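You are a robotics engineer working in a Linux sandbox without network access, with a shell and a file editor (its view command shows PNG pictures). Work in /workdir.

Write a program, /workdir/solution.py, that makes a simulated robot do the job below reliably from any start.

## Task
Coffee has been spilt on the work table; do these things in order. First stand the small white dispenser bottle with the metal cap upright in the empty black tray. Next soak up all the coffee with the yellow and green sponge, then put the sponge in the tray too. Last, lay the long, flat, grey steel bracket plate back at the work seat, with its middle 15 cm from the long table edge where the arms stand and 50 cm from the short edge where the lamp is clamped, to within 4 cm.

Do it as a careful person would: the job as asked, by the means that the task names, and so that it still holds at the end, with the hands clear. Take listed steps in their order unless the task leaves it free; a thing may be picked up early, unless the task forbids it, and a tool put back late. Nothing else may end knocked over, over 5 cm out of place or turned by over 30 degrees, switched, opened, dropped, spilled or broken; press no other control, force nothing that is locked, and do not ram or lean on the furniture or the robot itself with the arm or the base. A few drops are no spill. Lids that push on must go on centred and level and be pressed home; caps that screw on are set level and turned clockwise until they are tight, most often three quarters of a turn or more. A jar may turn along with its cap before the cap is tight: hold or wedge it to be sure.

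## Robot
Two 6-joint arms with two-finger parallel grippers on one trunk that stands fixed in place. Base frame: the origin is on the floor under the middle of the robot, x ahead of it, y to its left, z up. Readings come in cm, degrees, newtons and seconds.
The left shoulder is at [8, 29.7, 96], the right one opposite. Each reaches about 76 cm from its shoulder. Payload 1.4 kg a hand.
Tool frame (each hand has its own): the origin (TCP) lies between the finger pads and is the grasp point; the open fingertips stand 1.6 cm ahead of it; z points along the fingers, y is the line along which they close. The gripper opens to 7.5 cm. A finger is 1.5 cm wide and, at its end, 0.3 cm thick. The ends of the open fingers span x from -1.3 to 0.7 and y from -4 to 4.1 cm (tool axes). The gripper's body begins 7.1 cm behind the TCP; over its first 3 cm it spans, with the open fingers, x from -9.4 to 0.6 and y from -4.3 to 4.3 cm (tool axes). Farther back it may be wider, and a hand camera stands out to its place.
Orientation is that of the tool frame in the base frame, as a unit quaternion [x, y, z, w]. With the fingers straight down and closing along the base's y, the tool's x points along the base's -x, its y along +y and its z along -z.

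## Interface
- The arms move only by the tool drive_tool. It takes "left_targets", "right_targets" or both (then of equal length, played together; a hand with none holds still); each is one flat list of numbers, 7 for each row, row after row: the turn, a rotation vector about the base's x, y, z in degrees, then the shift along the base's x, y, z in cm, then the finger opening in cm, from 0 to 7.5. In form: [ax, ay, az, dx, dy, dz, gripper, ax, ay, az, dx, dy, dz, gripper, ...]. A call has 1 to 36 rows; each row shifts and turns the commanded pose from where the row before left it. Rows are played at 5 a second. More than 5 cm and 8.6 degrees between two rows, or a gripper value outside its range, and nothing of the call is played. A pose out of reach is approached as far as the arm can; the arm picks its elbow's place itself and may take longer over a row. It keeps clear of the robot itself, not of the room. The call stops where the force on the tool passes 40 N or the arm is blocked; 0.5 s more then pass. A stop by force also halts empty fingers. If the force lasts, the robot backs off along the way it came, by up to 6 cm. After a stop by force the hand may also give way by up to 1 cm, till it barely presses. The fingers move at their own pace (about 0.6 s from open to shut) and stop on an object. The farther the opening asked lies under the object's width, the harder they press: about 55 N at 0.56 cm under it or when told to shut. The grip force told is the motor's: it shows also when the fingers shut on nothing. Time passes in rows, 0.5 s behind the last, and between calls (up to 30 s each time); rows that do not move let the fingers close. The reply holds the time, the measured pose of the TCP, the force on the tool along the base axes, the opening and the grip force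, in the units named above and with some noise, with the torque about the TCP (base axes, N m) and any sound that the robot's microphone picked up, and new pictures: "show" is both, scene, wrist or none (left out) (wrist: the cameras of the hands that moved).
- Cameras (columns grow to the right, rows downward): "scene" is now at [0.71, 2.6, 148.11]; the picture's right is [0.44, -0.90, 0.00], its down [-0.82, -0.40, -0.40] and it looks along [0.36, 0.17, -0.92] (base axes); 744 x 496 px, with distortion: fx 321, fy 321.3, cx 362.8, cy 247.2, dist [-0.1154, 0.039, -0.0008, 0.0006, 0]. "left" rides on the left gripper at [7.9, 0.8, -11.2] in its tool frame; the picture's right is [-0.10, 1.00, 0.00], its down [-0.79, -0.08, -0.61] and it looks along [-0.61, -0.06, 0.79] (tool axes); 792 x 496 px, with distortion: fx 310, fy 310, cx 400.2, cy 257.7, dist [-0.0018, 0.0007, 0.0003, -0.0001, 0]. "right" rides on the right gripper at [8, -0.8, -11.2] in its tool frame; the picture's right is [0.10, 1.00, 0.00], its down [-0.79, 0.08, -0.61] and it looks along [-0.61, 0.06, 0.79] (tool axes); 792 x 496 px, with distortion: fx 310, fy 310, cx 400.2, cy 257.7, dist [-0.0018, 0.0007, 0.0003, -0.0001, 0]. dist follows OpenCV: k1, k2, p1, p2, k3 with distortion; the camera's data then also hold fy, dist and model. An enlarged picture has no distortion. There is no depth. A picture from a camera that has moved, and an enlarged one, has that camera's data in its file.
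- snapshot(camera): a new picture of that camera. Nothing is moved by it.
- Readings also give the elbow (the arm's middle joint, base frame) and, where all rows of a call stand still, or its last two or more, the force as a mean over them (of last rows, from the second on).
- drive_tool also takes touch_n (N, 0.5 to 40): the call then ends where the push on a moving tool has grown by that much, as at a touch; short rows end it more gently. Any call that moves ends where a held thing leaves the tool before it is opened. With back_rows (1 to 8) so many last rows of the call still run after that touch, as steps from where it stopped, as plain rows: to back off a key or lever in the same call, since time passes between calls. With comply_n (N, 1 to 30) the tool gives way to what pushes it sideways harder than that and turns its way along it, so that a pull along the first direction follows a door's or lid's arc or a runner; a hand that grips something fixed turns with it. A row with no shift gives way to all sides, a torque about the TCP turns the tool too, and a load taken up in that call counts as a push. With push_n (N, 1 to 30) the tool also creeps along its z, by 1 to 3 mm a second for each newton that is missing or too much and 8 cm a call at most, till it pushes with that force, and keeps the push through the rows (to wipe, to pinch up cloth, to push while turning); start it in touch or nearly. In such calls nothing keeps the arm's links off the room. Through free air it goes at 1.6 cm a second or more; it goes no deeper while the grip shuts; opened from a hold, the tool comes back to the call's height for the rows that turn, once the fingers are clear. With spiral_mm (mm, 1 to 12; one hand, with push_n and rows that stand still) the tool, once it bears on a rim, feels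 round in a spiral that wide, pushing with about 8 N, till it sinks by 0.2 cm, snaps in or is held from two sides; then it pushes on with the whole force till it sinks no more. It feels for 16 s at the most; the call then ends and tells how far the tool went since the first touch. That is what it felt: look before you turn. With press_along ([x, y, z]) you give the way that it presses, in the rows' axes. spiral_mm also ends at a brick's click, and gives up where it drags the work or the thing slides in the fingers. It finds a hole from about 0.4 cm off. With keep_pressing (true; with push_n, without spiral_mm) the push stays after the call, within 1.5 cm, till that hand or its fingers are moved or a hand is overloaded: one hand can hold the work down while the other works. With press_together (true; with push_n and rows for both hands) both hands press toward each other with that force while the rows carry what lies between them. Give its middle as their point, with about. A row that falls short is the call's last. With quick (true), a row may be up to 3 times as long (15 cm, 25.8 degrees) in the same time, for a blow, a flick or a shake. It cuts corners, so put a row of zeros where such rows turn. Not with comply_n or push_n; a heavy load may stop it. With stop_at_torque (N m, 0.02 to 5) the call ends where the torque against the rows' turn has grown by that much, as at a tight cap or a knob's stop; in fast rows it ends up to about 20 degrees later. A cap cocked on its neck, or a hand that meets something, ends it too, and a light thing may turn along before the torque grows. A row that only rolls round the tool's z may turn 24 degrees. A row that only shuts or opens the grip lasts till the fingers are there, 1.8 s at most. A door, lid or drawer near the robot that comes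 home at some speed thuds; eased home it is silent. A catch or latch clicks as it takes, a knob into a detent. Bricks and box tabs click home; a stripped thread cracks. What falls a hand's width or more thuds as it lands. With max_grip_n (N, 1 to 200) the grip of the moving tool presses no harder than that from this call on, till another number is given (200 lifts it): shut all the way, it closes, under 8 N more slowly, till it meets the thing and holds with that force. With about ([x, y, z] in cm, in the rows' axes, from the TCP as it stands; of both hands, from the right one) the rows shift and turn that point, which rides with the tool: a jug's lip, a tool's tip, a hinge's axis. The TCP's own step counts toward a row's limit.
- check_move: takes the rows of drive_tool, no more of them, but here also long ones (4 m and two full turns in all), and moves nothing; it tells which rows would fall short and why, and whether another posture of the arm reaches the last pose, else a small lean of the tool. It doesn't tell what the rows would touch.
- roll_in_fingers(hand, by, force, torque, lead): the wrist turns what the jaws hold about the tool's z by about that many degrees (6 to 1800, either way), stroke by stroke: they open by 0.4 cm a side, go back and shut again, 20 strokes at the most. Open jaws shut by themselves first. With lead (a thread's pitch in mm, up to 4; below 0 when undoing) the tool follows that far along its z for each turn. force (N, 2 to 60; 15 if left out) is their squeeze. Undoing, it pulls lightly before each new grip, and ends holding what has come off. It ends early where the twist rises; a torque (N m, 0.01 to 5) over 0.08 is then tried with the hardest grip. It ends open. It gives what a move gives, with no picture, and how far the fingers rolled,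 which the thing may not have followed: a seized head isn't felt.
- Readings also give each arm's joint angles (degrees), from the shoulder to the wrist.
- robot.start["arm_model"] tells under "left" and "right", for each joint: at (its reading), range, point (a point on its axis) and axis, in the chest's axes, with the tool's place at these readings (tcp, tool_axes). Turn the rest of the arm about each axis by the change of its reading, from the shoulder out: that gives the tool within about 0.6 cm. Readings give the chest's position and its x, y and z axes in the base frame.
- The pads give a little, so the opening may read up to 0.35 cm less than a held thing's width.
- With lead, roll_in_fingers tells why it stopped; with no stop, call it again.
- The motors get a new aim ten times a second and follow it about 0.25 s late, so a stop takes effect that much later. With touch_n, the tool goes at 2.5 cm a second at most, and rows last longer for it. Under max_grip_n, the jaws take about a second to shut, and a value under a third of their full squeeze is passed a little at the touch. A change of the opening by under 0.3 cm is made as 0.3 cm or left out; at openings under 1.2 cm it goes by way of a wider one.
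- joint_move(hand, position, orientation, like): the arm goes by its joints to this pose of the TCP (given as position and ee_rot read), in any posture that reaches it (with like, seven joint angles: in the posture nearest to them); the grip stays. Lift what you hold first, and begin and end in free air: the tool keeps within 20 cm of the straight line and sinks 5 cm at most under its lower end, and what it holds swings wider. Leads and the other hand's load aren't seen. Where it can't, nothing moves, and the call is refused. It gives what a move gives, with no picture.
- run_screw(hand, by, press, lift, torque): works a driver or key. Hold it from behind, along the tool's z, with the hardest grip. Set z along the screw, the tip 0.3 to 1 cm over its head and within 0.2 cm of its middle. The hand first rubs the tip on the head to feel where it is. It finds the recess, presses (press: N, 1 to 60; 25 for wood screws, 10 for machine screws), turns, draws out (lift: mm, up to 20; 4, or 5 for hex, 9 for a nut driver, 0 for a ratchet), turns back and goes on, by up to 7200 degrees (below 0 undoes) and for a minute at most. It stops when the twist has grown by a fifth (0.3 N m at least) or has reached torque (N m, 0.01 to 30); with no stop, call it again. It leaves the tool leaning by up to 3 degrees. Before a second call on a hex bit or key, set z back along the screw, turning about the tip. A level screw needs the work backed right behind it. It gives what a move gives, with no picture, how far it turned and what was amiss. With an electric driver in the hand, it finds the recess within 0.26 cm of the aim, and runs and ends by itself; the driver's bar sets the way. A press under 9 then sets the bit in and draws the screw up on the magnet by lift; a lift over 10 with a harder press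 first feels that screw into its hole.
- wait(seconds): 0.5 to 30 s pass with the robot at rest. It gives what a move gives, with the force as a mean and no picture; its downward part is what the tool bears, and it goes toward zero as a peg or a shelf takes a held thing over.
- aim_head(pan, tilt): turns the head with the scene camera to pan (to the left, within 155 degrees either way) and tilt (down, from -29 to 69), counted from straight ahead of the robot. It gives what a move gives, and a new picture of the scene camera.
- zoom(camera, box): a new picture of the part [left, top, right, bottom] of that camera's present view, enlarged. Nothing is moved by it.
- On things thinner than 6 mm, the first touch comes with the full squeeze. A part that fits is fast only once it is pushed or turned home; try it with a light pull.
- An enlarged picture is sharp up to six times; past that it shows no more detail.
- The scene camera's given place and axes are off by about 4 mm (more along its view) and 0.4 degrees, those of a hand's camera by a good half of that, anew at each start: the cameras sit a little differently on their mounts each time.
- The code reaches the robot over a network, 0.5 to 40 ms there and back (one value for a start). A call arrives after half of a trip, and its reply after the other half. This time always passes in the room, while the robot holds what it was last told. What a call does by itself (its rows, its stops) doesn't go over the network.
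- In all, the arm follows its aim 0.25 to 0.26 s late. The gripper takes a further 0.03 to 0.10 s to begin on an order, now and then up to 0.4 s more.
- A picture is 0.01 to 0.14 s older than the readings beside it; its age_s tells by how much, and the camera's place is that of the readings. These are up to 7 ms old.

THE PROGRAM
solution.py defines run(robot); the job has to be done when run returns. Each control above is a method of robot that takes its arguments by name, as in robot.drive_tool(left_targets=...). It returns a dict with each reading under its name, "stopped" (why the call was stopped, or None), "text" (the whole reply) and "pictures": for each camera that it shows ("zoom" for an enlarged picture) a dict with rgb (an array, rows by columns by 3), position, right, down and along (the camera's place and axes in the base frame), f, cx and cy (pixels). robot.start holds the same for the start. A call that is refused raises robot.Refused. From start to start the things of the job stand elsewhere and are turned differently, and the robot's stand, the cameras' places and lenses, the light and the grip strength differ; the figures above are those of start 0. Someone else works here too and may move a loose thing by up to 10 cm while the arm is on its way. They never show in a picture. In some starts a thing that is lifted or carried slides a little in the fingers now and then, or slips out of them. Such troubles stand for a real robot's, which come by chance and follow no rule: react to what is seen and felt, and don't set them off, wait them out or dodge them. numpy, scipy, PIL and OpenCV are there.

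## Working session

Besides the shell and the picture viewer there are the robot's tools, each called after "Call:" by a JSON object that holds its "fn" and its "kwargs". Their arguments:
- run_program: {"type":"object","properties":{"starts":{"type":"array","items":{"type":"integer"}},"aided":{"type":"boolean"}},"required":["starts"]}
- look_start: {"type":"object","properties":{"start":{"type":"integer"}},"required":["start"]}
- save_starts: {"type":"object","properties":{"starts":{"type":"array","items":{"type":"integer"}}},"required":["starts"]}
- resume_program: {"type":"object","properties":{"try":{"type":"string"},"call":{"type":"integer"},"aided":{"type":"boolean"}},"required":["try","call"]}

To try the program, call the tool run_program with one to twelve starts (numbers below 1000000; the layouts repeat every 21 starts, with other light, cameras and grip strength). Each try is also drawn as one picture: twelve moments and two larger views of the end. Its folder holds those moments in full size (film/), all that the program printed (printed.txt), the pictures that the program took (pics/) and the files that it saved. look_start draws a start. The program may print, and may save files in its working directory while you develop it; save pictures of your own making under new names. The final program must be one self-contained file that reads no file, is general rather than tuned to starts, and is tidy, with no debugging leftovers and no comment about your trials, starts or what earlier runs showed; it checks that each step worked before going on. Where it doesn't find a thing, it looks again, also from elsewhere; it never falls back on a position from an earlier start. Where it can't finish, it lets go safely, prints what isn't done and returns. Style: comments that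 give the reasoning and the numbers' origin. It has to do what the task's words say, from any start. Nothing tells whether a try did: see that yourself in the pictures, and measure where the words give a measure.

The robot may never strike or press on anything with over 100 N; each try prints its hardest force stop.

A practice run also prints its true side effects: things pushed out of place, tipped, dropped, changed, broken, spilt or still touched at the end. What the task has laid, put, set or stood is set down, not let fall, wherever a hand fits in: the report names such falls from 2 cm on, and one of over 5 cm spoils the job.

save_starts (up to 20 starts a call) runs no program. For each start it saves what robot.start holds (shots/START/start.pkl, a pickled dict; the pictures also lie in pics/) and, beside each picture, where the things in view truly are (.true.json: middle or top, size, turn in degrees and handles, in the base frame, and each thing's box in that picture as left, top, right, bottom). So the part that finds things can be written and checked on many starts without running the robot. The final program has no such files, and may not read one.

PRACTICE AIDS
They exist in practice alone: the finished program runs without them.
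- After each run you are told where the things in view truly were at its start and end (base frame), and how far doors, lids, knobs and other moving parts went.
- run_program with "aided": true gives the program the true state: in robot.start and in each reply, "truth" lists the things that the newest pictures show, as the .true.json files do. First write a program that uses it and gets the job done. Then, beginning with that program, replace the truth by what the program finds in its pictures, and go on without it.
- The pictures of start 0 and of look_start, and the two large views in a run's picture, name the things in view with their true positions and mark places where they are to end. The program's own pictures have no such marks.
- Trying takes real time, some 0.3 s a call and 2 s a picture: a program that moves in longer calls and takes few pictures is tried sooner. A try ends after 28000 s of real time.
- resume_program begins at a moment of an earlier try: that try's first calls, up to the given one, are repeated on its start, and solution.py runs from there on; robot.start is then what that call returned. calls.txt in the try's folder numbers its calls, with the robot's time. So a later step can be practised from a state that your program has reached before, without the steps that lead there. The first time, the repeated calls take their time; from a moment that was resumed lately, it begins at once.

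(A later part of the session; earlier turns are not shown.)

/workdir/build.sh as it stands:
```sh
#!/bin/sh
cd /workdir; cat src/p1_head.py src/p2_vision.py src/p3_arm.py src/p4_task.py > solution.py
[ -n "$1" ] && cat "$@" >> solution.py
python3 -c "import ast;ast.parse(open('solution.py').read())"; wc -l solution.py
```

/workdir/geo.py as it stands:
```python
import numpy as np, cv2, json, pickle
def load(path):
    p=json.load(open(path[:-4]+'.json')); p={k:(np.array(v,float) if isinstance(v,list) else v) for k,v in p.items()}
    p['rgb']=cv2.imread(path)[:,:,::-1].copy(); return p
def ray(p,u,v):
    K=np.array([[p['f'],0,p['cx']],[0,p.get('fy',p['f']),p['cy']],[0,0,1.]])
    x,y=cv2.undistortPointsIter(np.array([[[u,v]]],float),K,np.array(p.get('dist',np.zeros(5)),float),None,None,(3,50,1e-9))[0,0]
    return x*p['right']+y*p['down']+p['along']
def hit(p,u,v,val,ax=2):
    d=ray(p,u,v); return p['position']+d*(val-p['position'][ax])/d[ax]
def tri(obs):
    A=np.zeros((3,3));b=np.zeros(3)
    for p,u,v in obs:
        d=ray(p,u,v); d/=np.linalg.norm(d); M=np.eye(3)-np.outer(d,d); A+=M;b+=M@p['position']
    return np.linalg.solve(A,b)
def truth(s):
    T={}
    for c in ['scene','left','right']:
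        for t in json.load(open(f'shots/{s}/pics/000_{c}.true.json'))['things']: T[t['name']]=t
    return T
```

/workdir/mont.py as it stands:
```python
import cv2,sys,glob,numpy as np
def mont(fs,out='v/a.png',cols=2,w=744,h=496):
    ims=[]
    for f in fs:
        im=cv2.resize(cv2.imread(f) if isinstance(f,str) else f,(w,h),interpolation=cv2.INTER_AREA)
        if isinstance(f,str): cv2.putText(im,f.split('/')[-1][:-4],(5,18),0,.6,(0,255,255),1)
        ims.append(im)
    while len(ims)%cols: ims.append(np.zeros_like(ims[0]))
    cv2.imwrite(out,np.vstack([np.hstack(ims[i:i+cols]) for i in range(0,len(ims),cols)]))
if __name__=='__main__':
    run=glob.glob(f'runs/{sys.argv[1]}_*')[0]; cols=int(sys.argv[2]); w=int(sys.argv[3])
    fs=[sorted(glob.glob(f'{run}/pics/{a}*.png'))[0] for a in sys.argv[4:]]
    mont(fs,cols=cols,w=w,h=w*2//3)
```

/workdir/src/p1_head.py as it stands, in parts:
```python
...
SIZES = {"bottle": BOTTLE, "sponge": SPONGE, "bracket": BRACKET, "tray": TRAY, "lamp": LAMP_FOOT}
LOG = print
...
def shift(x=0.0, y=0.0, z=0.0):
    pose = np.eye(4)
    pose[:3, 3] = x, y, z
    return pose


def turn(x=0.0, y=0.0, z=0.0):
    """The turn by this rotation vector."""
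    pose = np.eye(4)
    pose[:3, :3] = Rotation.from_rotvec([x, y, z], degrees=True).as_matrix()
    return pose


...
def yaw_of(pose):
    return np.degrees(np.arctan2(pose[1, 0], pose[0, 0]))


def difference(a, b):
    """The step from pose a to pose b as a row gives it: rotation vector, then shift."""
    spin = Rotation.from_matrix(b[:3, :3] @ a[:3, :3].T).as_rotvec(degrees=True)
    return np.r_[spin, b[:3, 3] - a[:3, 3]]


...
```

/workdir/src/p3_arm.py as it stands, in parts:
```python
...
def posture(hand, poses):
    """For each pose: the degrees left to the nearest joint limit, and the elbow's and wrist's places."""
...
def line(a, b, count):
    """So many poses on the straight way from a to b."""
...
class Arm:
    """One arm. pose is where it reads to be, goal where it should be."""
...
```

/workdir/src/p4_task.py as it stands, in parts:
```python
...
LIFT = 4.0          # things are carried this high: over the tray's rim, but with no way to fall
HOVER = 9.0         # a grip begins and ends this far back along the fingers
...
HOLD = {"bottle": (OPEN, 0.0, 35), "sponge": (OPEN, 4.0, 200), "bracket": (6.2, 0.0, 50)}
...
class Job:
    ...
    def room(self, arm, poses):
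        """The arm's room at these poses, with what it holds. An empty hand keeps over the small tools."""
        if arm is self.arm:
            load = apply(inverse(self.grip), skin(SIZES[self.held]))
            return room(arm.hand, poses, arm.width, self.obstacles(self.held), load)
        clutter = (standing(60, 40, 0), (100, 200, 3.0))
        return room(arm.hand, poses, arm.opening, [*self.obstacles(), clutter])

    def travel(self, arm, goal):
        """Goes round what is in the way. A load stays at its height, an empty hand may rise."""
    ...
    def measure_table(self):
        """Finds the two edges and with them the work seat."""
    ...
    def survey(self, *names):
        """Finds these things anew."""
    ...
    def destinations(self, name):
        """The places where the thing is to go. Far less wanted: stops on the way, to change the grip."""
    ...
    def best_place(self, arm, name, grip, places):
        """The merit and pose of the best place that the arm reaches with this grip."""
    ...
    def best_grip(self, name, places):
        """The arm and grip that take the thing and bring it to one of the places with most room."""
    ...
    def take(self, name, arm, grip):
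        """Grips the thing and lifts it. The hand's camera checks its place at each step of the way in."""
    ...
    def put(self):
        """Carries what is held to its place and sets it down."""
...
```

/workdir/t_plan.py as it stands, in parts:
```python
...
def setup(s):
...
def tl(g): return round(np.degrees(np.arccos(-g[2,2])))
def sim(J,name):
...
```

View /workdir/runs/009_start0/film.png

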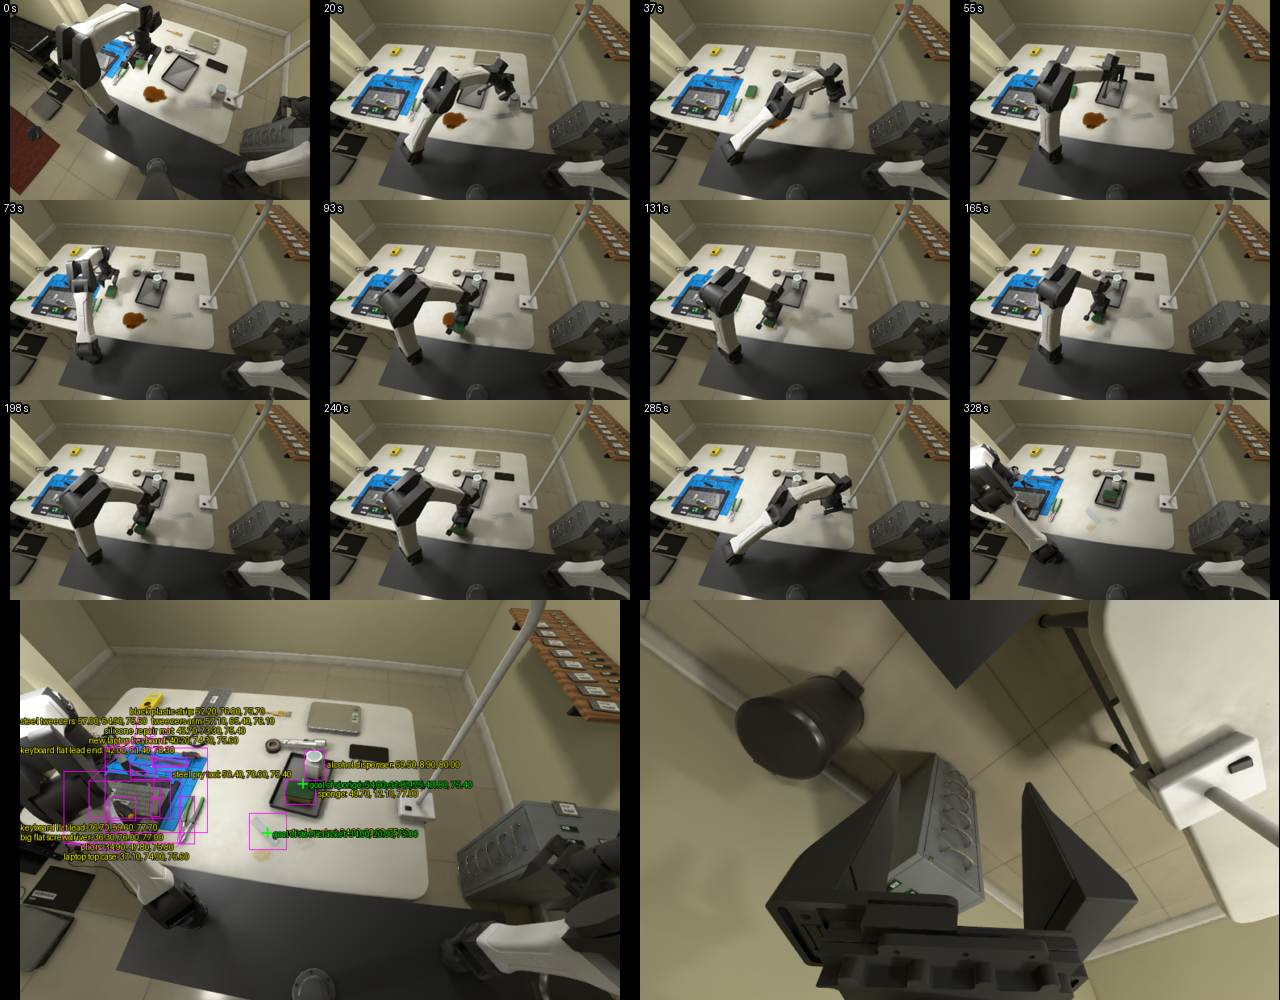

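```bash
cd /workdir; head -42 runs/009_start0/printed.txt; ls runs/009_start0/pics/*.png | xargs -n1 basename | tr '\n' ' '
```

```text
edge 0 [[19.5, 54.0], [19.8, 91.8]] 0.6
edge 1 [[26.0, -29.6], [89.8, -29.6]] 0.41
seat [34.6 20.4]
  fit lamp 0.66
found lamp [ 50.  -26.8  74.7] 1
  fit tray scene 0.8
found tray [54.2 10.  74.9] 172
  fit bottle scene 0.89
found bottle [ 48.4 -15.9  75.2] 11
  fit sponge scene 0.96
found sponge [49.1 39.1 74.9] 1
found bracket [38.3 -9.9 74.7] -74
  fit bottle left 0.84
  sight [-0.9 -2.4 -1.9  0.9 -0.8  0.5]
  at 6.0 [-0.03  0.01 -0.17  0.85 -4.21 -4.16]
  fit bottle left 0.83
  sight [ 0.2 -0.3 -0.2  0.  -0.1  0. ]
  at 3.0 [-0.24 -0.14  0.04  0.51 -2.13 -1.99]
  fit bottle left 0.82
  sight [ 1.9  0.7 -4.3 -0.2  0.1 -0.1]
  at 0.0 [-0.19 -0.18 -0.04  0.06 -0.04  0.1 ]
  fit bottle left 0.94
  sight [-0.1 -0.   3.9  0.1  0.  -0. ]
  at None [-0.33 -0.22  3.91  0.15 -0.04  0.09]
  shut 5.68 32.3
  hold 5.68 32.3
  hold 5.68 31.5
put bottle [59.7  9.3 75.4] 82 12.5
  hold 5.57 33.5
  lowered True 75.43
  fit tray scene 0.73
found tray [54.4 11.1 75. ] 172
  fit bottle scene 0.39
  fit bottle scene 0.93
found bottle [59.6  8.5 75.4] 78
  fit sponge scene 0.96
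found sponge [49.1 39.1 74.9] 1
found bracket [38.3 -9.9 74.8] -74
  fit tray scene 0.74
found tray [54.4 11.1 75. ] 172
  fit bottle scene 0.48
  fit bottle scene 0.29
000_left.png 000_right.png 000_scene.png 003_scene.png 006_scene.png 007_zoom.png 008_zoom.png 009_zoom.png 010_zoom.png 011_zoom.png 014_zoom.png 017_zoom.png 022_zoom.png 025_zoom.png 051_zoom.png 052_zoom.png 054_zoom.png 055_zoom.png 056_zoom.png 057_zoom.png 058_zoom.png 059_zoom.png 060_zoom.png 061_zoom.png 062_zoom.png 065_zoom.png 072_zoom.png 079_zoom.png 082_zoom.png 107_zoom.png 124_zoom.png 141_zoom.png 161_zoom.png 162_zoom.png 163_zoom.png 164_zoom.png 165_zoom.png 166_zoom.png 167_zoom.png 168_zoom.png 170_zoom.png 177_zoom.png 181_zoom.png 185_zoom.png 206_zoom.png 207_zoom.png 208_zoom.png 209_zoom.png 
```

```bash
cd /workdir; sed -n 24,52p runs/009_start0/calls.txt | cut -c1-260; python3 mont.py 009 3 500 014_zoom 022_zoom 025_zoom 107_zoom 141_zoom 185_zoom
```

```text
24 31.4 s drive_tool
25 33.1 s drive_tool
26 34.0 s drive_tool
27 35.0 s drive_tool
28 36.0 s drive_tool
29 36.9 s drive_tool
30 37.9 s drive_tool
31 39.2 s drive_tool
32 44.0 s drive_tool
33 45.0 s drive_tool
34 46.8 s drive_tool
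35 47.5 s drive_tool
36 48.2 s drive_tool
37 49.0 s drive_tool
38 49.8 s drive_tool
39 50.5 s drive_tool
40 51.2 s drive_tool
41 52.6 s drive_tool
42 55.4 s drive_tool
43 59.7 s drive_tool
44 59.7 s zoom
45 60.5 s zoom
46 60.9 s zoom
47 61.4 s zoom
48 61.9 s zoom
49 62.0 s zoom
50 62.8 s zoom
51 63.2 s zoom
52 63.5 s zoom
```

View /workdir/v/a.png

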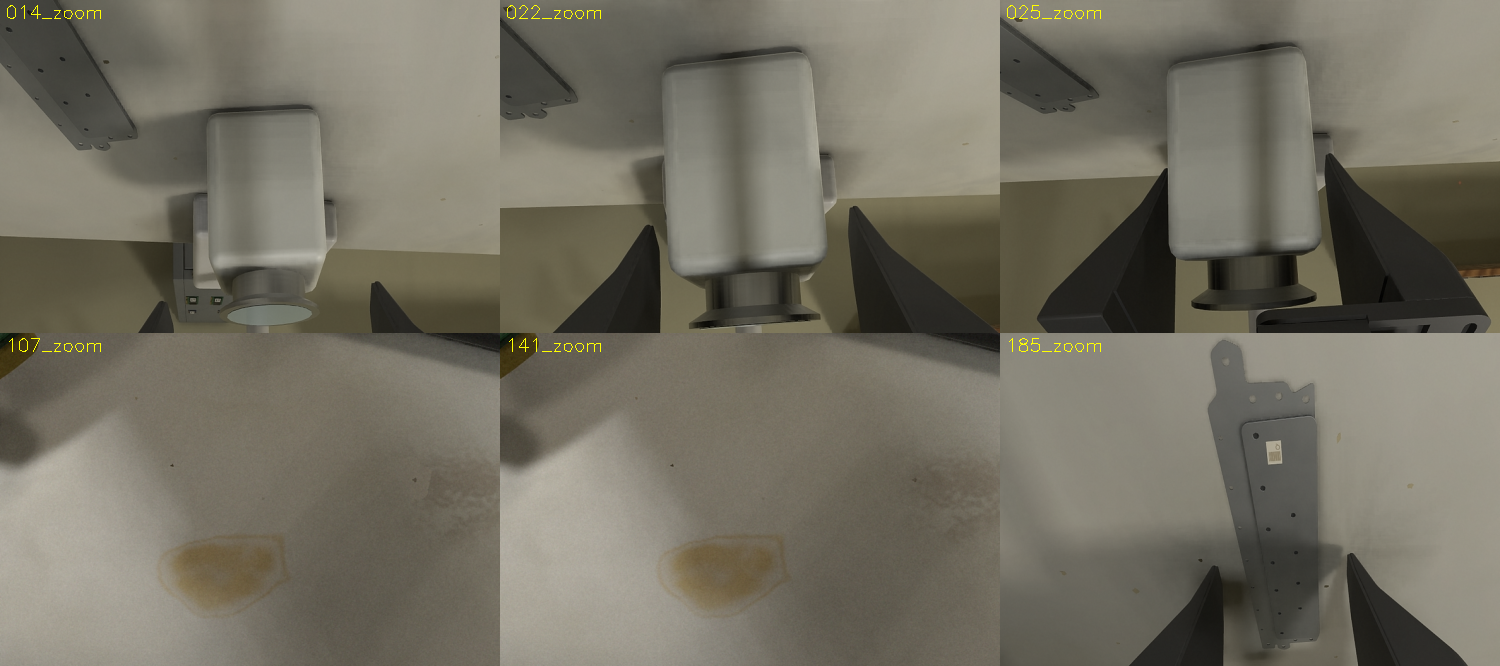

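```bash
cd /workdir; cat > dev.py <<'E'


# ---- development only
np.set_printoptions(suppress=True, linewidth=200)
_log = open("log.txt", "w")
def LOG(*a): print(*a, file=_log, flush=True)
_play = Arm.play
def _logged(self, steps, **options):
    try:
        _play(self, steps, **options)
    finally:
        LOG("    .", self.hand[0], len(steps), self.pose[:3, 3].round(1), difference(self.goal, self.pose).round(1), self.width, self.force)
_read = Arm.read
def _read2(self, reply):
    _read(self, reply); self.force = reply[self.hand + "_force"]; self.reply = reply
Arm.play, Arm.read = _logged, _read2
E
cat > x1.py <<'E'
def run(robot):
    job = Job(robot)
    job.measure_table()
    job.survey("lamp", "tray", "bottle", "sponge", "bracket")
    job.take("bottle", *job.best_grip("bottle", job.destinations("bottle")))
    def traced(self, steps, **o):
        for k in range(0, len(steps), 3):
            _logged(self, steps[k:k+3], show="scene", **o)
            LOG("      T", [(t["name"][:5], t["centre"], t.get("yaw"), t.get("tilt")) for t in self.reply["truth"] if t["name"] in ("alcohol dispenser", "black parts tray")])
    Arm.play = traced
    job.put()
E
./build.sh dev.py x1.py
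```

```text
1090 solution.py
```

Call:
{"fn": "run_program", "kwargs": {"starts": [0], "aided": true}}

```text
start 0: the program ran to its end; ended at 56 s after 46 calls; force stops 0; side effects: none; picture: runs/010_start0/film.png
truly, at the start (base frame, cm): alcohol dispenser middle [48.8, -15.7, 79.6], turned 11.0 degrees; parts tray top [54.4, 10.7, 75.4], turned -8.0 degrees; sponge middle [49.4, 39.6, 76.6]; steel bracket middle [38.4, -9.6, 75.1], turned -165.0 degrees; stained table front top [30.0, 17.0, 75.0], turned -90.0 degrees; lamp switch middle [47.5, -23.6, 78.2], turned to 12.0 degrees (shut -12.0, open 12.0); pliers middle [34.9, 47.8, 75.8], turned -178.0 degrees; black parts tray middle [54.4, 10.7, 76.1], turned -8.0 degrees; keyboard flat lead middle [36.7, 59.6, 77.7], turned to -0.1 degrees (shut -25.0, open 150.0); keyboard flat lead end middle [42.0, 61.4, 78.3], turned to -0.0 degrees (shut -25.0, open 150.0)
truly, at the end (base frame, cm): alcohol dispenser middle [60.2, 8.8, 80.0], turned 82.0 degrees; parts tray top [54.4, 10.7, 75.4], turned -8.0 degrees; sponge middle [49.4, 39.6, 76.6]; steel bracket middle [38.4, -9.6, 75.1], turned -165.0 degrees; stained table front top [30.0, 17.0, 75.0], turned -90.0 degrees; black parts tray middle [54.4, 10.7, 76.1], turned -8.0 degrees; torch middle [72.0, 14.3, 77.2], turned -90.0 degrees; insulating tape middle [70.0, 26.3, 75.9], turned -90.0 degrees; mobile phone middle [72.0, -10.7, 75.4], turned 0.0 degrees; lamp switch middle [47.5, -23.6, 78.2], turned to 12.0 degrees (shut -12.0, open 12.0); kitchen scale middle [90.0, 4.3, 75.9], turned 0.0 degrees; small wooden brush middle [90.0, 30.0, 75.3], turned -90.0 degrees
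truly, parts that move: lamp switch turns from -12 (shut) to 12 (open) degrees: 12 at the start, 12 to 12 on the way, 12 at the end; keyboard flat lead turns from -25 (shut) to 150 (open) degrees: -0.1 at the start, -0.1 to -0.1 on the way, -0.1 at the end; keyboard flat lead end turns from -25 (shut) to 150 (open) degrees: -0 at the start, -0 to -0 on the way, -0 at the end; tweezers arm turns from 0 (shut) to 3 (open) degrees: -0 at the start, -0 to -0 on the way, -0 at the end
```

```bash
cd /workdir; sed -n '/shut/,$p' runs/010_start0/log.txt | cut -c1-150
```

```text
  shut 5.57 33.5
  hold 5.57 33.5
    . l 7 [ 48.8 -16.9  85.1] [ 0.5  0.5 -0.2 -0.2  0.1  0. ] 5.57 [7.0, -6.3, -2.1]
  hold 5.57 32.8
put bottle [59.7  9.3 75.4] 82 12.5
    . l 3 [ 49.9 -13.   84. ] [  0.1   2.  -62.3 -10.1 -21.9  -1.4] 5.57 [8.1, -6.9, -1.5]
      T [('alcoh', [49.4, -12.0, 82.6], 21.0, 2), ('black', [54.4, 10.7, 76.1], -8.0, 0)]
    . l 3 [51.4 -9.1 83.8] [  0.5   2.3 -51.5  -8.5 -18.   -1.6] 5.57 [-4.7, 2.7, -4.5]
      T [('alcoh', [50.8, -8.3, 82.5], 32.0, 2), ('black', [54.4, 10.7, 76.1], -8.0, 0)]
    . l 3 [52.9 -5.3 83.9] [  0.6   2.4 -40.8  -7.  -14.2  -1.5] 5.57 [9.2, -6.1, -3.6]
      T [('alcoh', [52.3, -4.6, 82.6], 43.0, 3), ('black', [54.4, 10.7, 76.1], -8.0, 0)]
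    . l 3 [54.6 -1.4 84.1] [  1.    2.2 -29.9  -5.4 -10.3  -1.3] 5.57 [2.4, -2.5, -2.8]
      T [('alcoh', [53.9, -0.9, 82.8], 53.0, 3), ('black', [54.4, 10.7, 76.1], -8.0, 0)]
    . l 3 [56.3  2.3 84.3] [  1.2   2.1 -19.2  -3.6  -6.6  -1.1] 5.57 [9.5, -6.0, -3.7]
      T [('alcoh', [55.7, 2.7, 82.9], 63.0, 2), ('black', [54.4, 10.7, 76.1], -8.0, 0)]
    . l 3 [57.9  6.1 84.3] [ 1.5  1.9 -8.4 -2.  -2.8 -1.1] 5.57 [0.8, -1.4, -2.3]
      T [('alcoh', [57.2, 6.4, 82.9], 74.0, 2), ('black', [54.4, 10.7, 76.1], -8.0, 0)]
    . l 2 [58.9  8.7 84.7] [ 1.4  1.9 -1.1 -1.1 -0.3 -0.7] 5.57 [-4.0, 2.3, -3.6]
      T [('alcoh', [58.3, 8.9, 83.3], 82.0, 3), ('black', [54.4, 10.7, 76.1], -8.0, 0)]
    . l 2 [60.   8.8 85.6] [ 0.2 -0.2  0.2  0.  -0.1  0.2] 5.57 [1.6, -0.7, -1.6]
      T [('alcoh', [59.4, 8.9, 84.2], 83.0, 4), ('black', [54.4, 10.7, 76.1], -8.0, 0)]
  hold 5.57 32.6
    . l 3 [60.4  8.7 85. ] [-0.4 -1.4  0.1  0.5 -0.2  3.2] 5.57 [5.0, -2.6, 0.4]
      T [('alcoh', [59.8, 8.8, 83.7], 83.0, 5), ('black', [54.4, 10.7, 76.1], -8.0, 0)]
    . l 3 [60.3  8.8 83.1] [-0.3 -1.   0.1  0.3 -0.1  1.3] 5.57 [-3.3, 0.7, -0.1]
      T [('alcoh', [59.7, 8.9, 81.8], 83.0, 5), ('black', [54.4, 10.7, 76.1], -8.0, 0)]
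    . l 1 [60.4  8.7 82.9] [-0.3 -1.3  0.2  0.5 -0.2  1.4] 5.57 [0.2, -0.5, -0.5]
      T [('alcoh', [59.9, 8.9, 81.5], 83.0, 5), ('black', [54.4, 10.7, 76.1], -8.0, 0)]
    . l 1 [60.4  8.8 82.4] [-0.3 -1.3  0.2  0.4 -0.2  1.4] 5.57 [1.6, -0.8, 0.2]
      T [('alcoh', [59.8, 8.9, 81.0], 83.0, 5), ('black', [54.4, 10.7, 76.1], -8.0, 0)]
    . l 1 [60.4  8.7 82. ] [-0.3 -1.3  0.2  0.4 -0.2  1.4] 5.57 [0.9, -0.8, 0.5]
      T [('alcoh', [59.8, 8.9, 80.7], 83.0, 5), ('black', [54.4, 10.7, 76.1], -8.0, 0)]
    . l 1 [60.4  8.7 81.6] [-0.3 -1.3  0.2  0.4 -0.2  1.4] 5.57 [0.3, -1.1, 0.6]
      T [('alcoh', [59.8, 8.9, 80.3], 83.0, 5), ('black', [54.4, 10.7, 76.1], -8.0, 0)]
    . l 1 [60.5  8.6 81.6] [-0.6 -1.8  0.1  0.6 -0.3  1.8] 5.57 [0.8, -0.5, 1.4]
      T [('alcoh', [60.0, 8.8, 80.3], 83.0, 6), ('black', [54.4, 10.7, 76.1], -8.0, 0)]
  lowered True 75.59
    . l 3 [60.6  8.6 81.7] [-0.8 -2.2  0.2  0.7 -0.3  1.9] 7.48 [-0.4, 0.9, 1.1]
      T [('alcoh', [60.2, 8.8, 80.0], 82.0, 0), ('black', [54.4, 10.7, 76.1], -8.0, 0)]
    . l 3 [59.4  8.9 83.5] [-0.5 -0.8  0.4  5.2 -0.5 -4.4] 7.48 [5.8, -3.0, -1.9]
      T [('alcoh', [60.2, 8.8, 80.0], 82.0, 0), ('black', [54.4, 10.7, 76.1], -8.0, 0)]
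    . l 3 [57.8  9.  86. ] [-0.8 -1.6  0.6  3.6 -0.4 -2. ] 7.48 [4.2, -2.7, 0.0]
      T [('alcoh', [60.2, 8.8, 80.0], 82.0, 0), ('black', [54.4, 10.7, 76.1], -8.0, 0)]
    . l 3 [56.2  9.2 88.6] [-1.1 -2.5  0.4  2.  -0.2  0.6] 7.48 [4.4, -1.8, -1.9]
      T [('alcoh', [60.2, 8.8, 80.0], 82.0, 0), ('black', [54.4, 10.7, 76.1], -8.0, 0)]
    . l 1 [55.5  9.3 89.3] [-1.  -2.7  0.7  1.3 -0.1  1.3] 7.48 [5.8, -2.1, -0.9]
      T [('alcoh', [60.2, 8.8, 80.0], 82.0, 0), ('black', [54.4, 10.7, 76.1], -8.0, 0)]
```

```bash
cd /workdir; cat > /tmp/d.py <<'E'
from t_plan import *
for s,name in ((5,'bracket'),(7,'bottle')):
    J=setup(s)
    if s==5: sim(J,'bottle'); sim(J,'sponge')
    print({k:(v[:2,3].round(1).tolist(),round(yaw_of(v))) for k,v in J.things.items()})
    D=J.destinations(name); arm,g=J.best_grip(name,D); H=J.things[name]@g; print(arm.hand,H[:3,3].round(1),tl(g),round(yaw_of(H@turn(y=180))))
    arm.opening=HOLD[name][0]; print('hover room',J.room(arm,[H@shift(z=-HOVER)]))
    try: J.travel(arm,H@shift(z=-HOVER)); print('approach ok')
    except Upset: print('approach fails')
    arm.goal=shift(z=LIFT)@H; J.arm,J.held,J.grip=arm,name,g; arm.width=SIZES[name][1]
    m,p=J.best_place(arm,name,g,D); P=shift(z=LIFT)@p@g; print(P[:3,3].round(1),round(yaw_of(P@turn(y=180)))); L=line(arm.goal,P,20); print(J.room(arm,L).round(1)); print(posture(arm.hand,L)[0].round(0))
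E
PYTHONPATH=. python3 /tmp/d.py
```

```text
Traceback (most recent call last):
  File "/tmp/d.py", line 1, in <module>
    from t_plan import *
  File "/workdir/t_plan.py", line 2, in <module>
    exec(''.join(open(f'src/{f}.py').read() for f in ('p1_head','p2_vision','p3_arm','p4_task')))
    ~~~~^^^^^^^^^^^^^^^^^^^^^^^^^^^^^^^^^^^^^^^^^^^^^^^^^^^^^^^^^^^^^^^^^^^^^^^^^^^^^^^^^^^^^^^^^
  File "<string>", line 11, in <module>
ModuleNotFoundError: No module named 'cv2'
```

```bash
cd /workdir; cp /tmp/d.py d.py; python3 d.py
```

```text
{'lamp': ([45.0, -32.0], 0), 'bottle': ([49.4, -1.4], -69), 'tray': ([44.3, -3.4], -159), 'bracket': ([27.4, -22.0], 1), 'sponge': ([40.6, -4.8], 21)}
right [ 28.1 -22.   76.6] 0 1
hover room [6.]
approach ok
[29.6 14.6 80.6] -30
[3.2 3.3 2.1 1.8 1.8 1.8 1.5 0.8 0.4 0.4 0.4 0.5 0.6 1.8 1.8 1.8 2.6 4.
 4.7 4.9]
[45. 46. 48. 50. 51. 50. 49. 48. 47. 46. 44. 42. 41. 39. 36. 34. 31. 28.
 24. 19.]
{'lamp': ([45.0, -37.0], 0), 'bottle': ([46.9, -26.9], 6), 'tray': ([53.7, -4.5], 97), 'bracket': ([36.5, -6.0], -58), 'sponge': ([38.8, 18.5], -70)}
right [ 46.9 -26.9  80. ] 40 -84
hover room [2.41002061]
approach ok
[ 54.4 -10.   84.4] 97
[  1.1   1.4  -2.4  -5.8  -8.9 -11.7 -14.3 -16.7 -19.  -20.  -17.7 -15.4
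 -12.8 -10.5  -9.4  -7.9  -6.   -3.8   1.7   3.6]
[ 17.   4.  -7. -17. -27. -35. -43. -50. -57. -60. -53. -46. -39. -32.
 -28. -24. -18. -11.   5.  22.]
```

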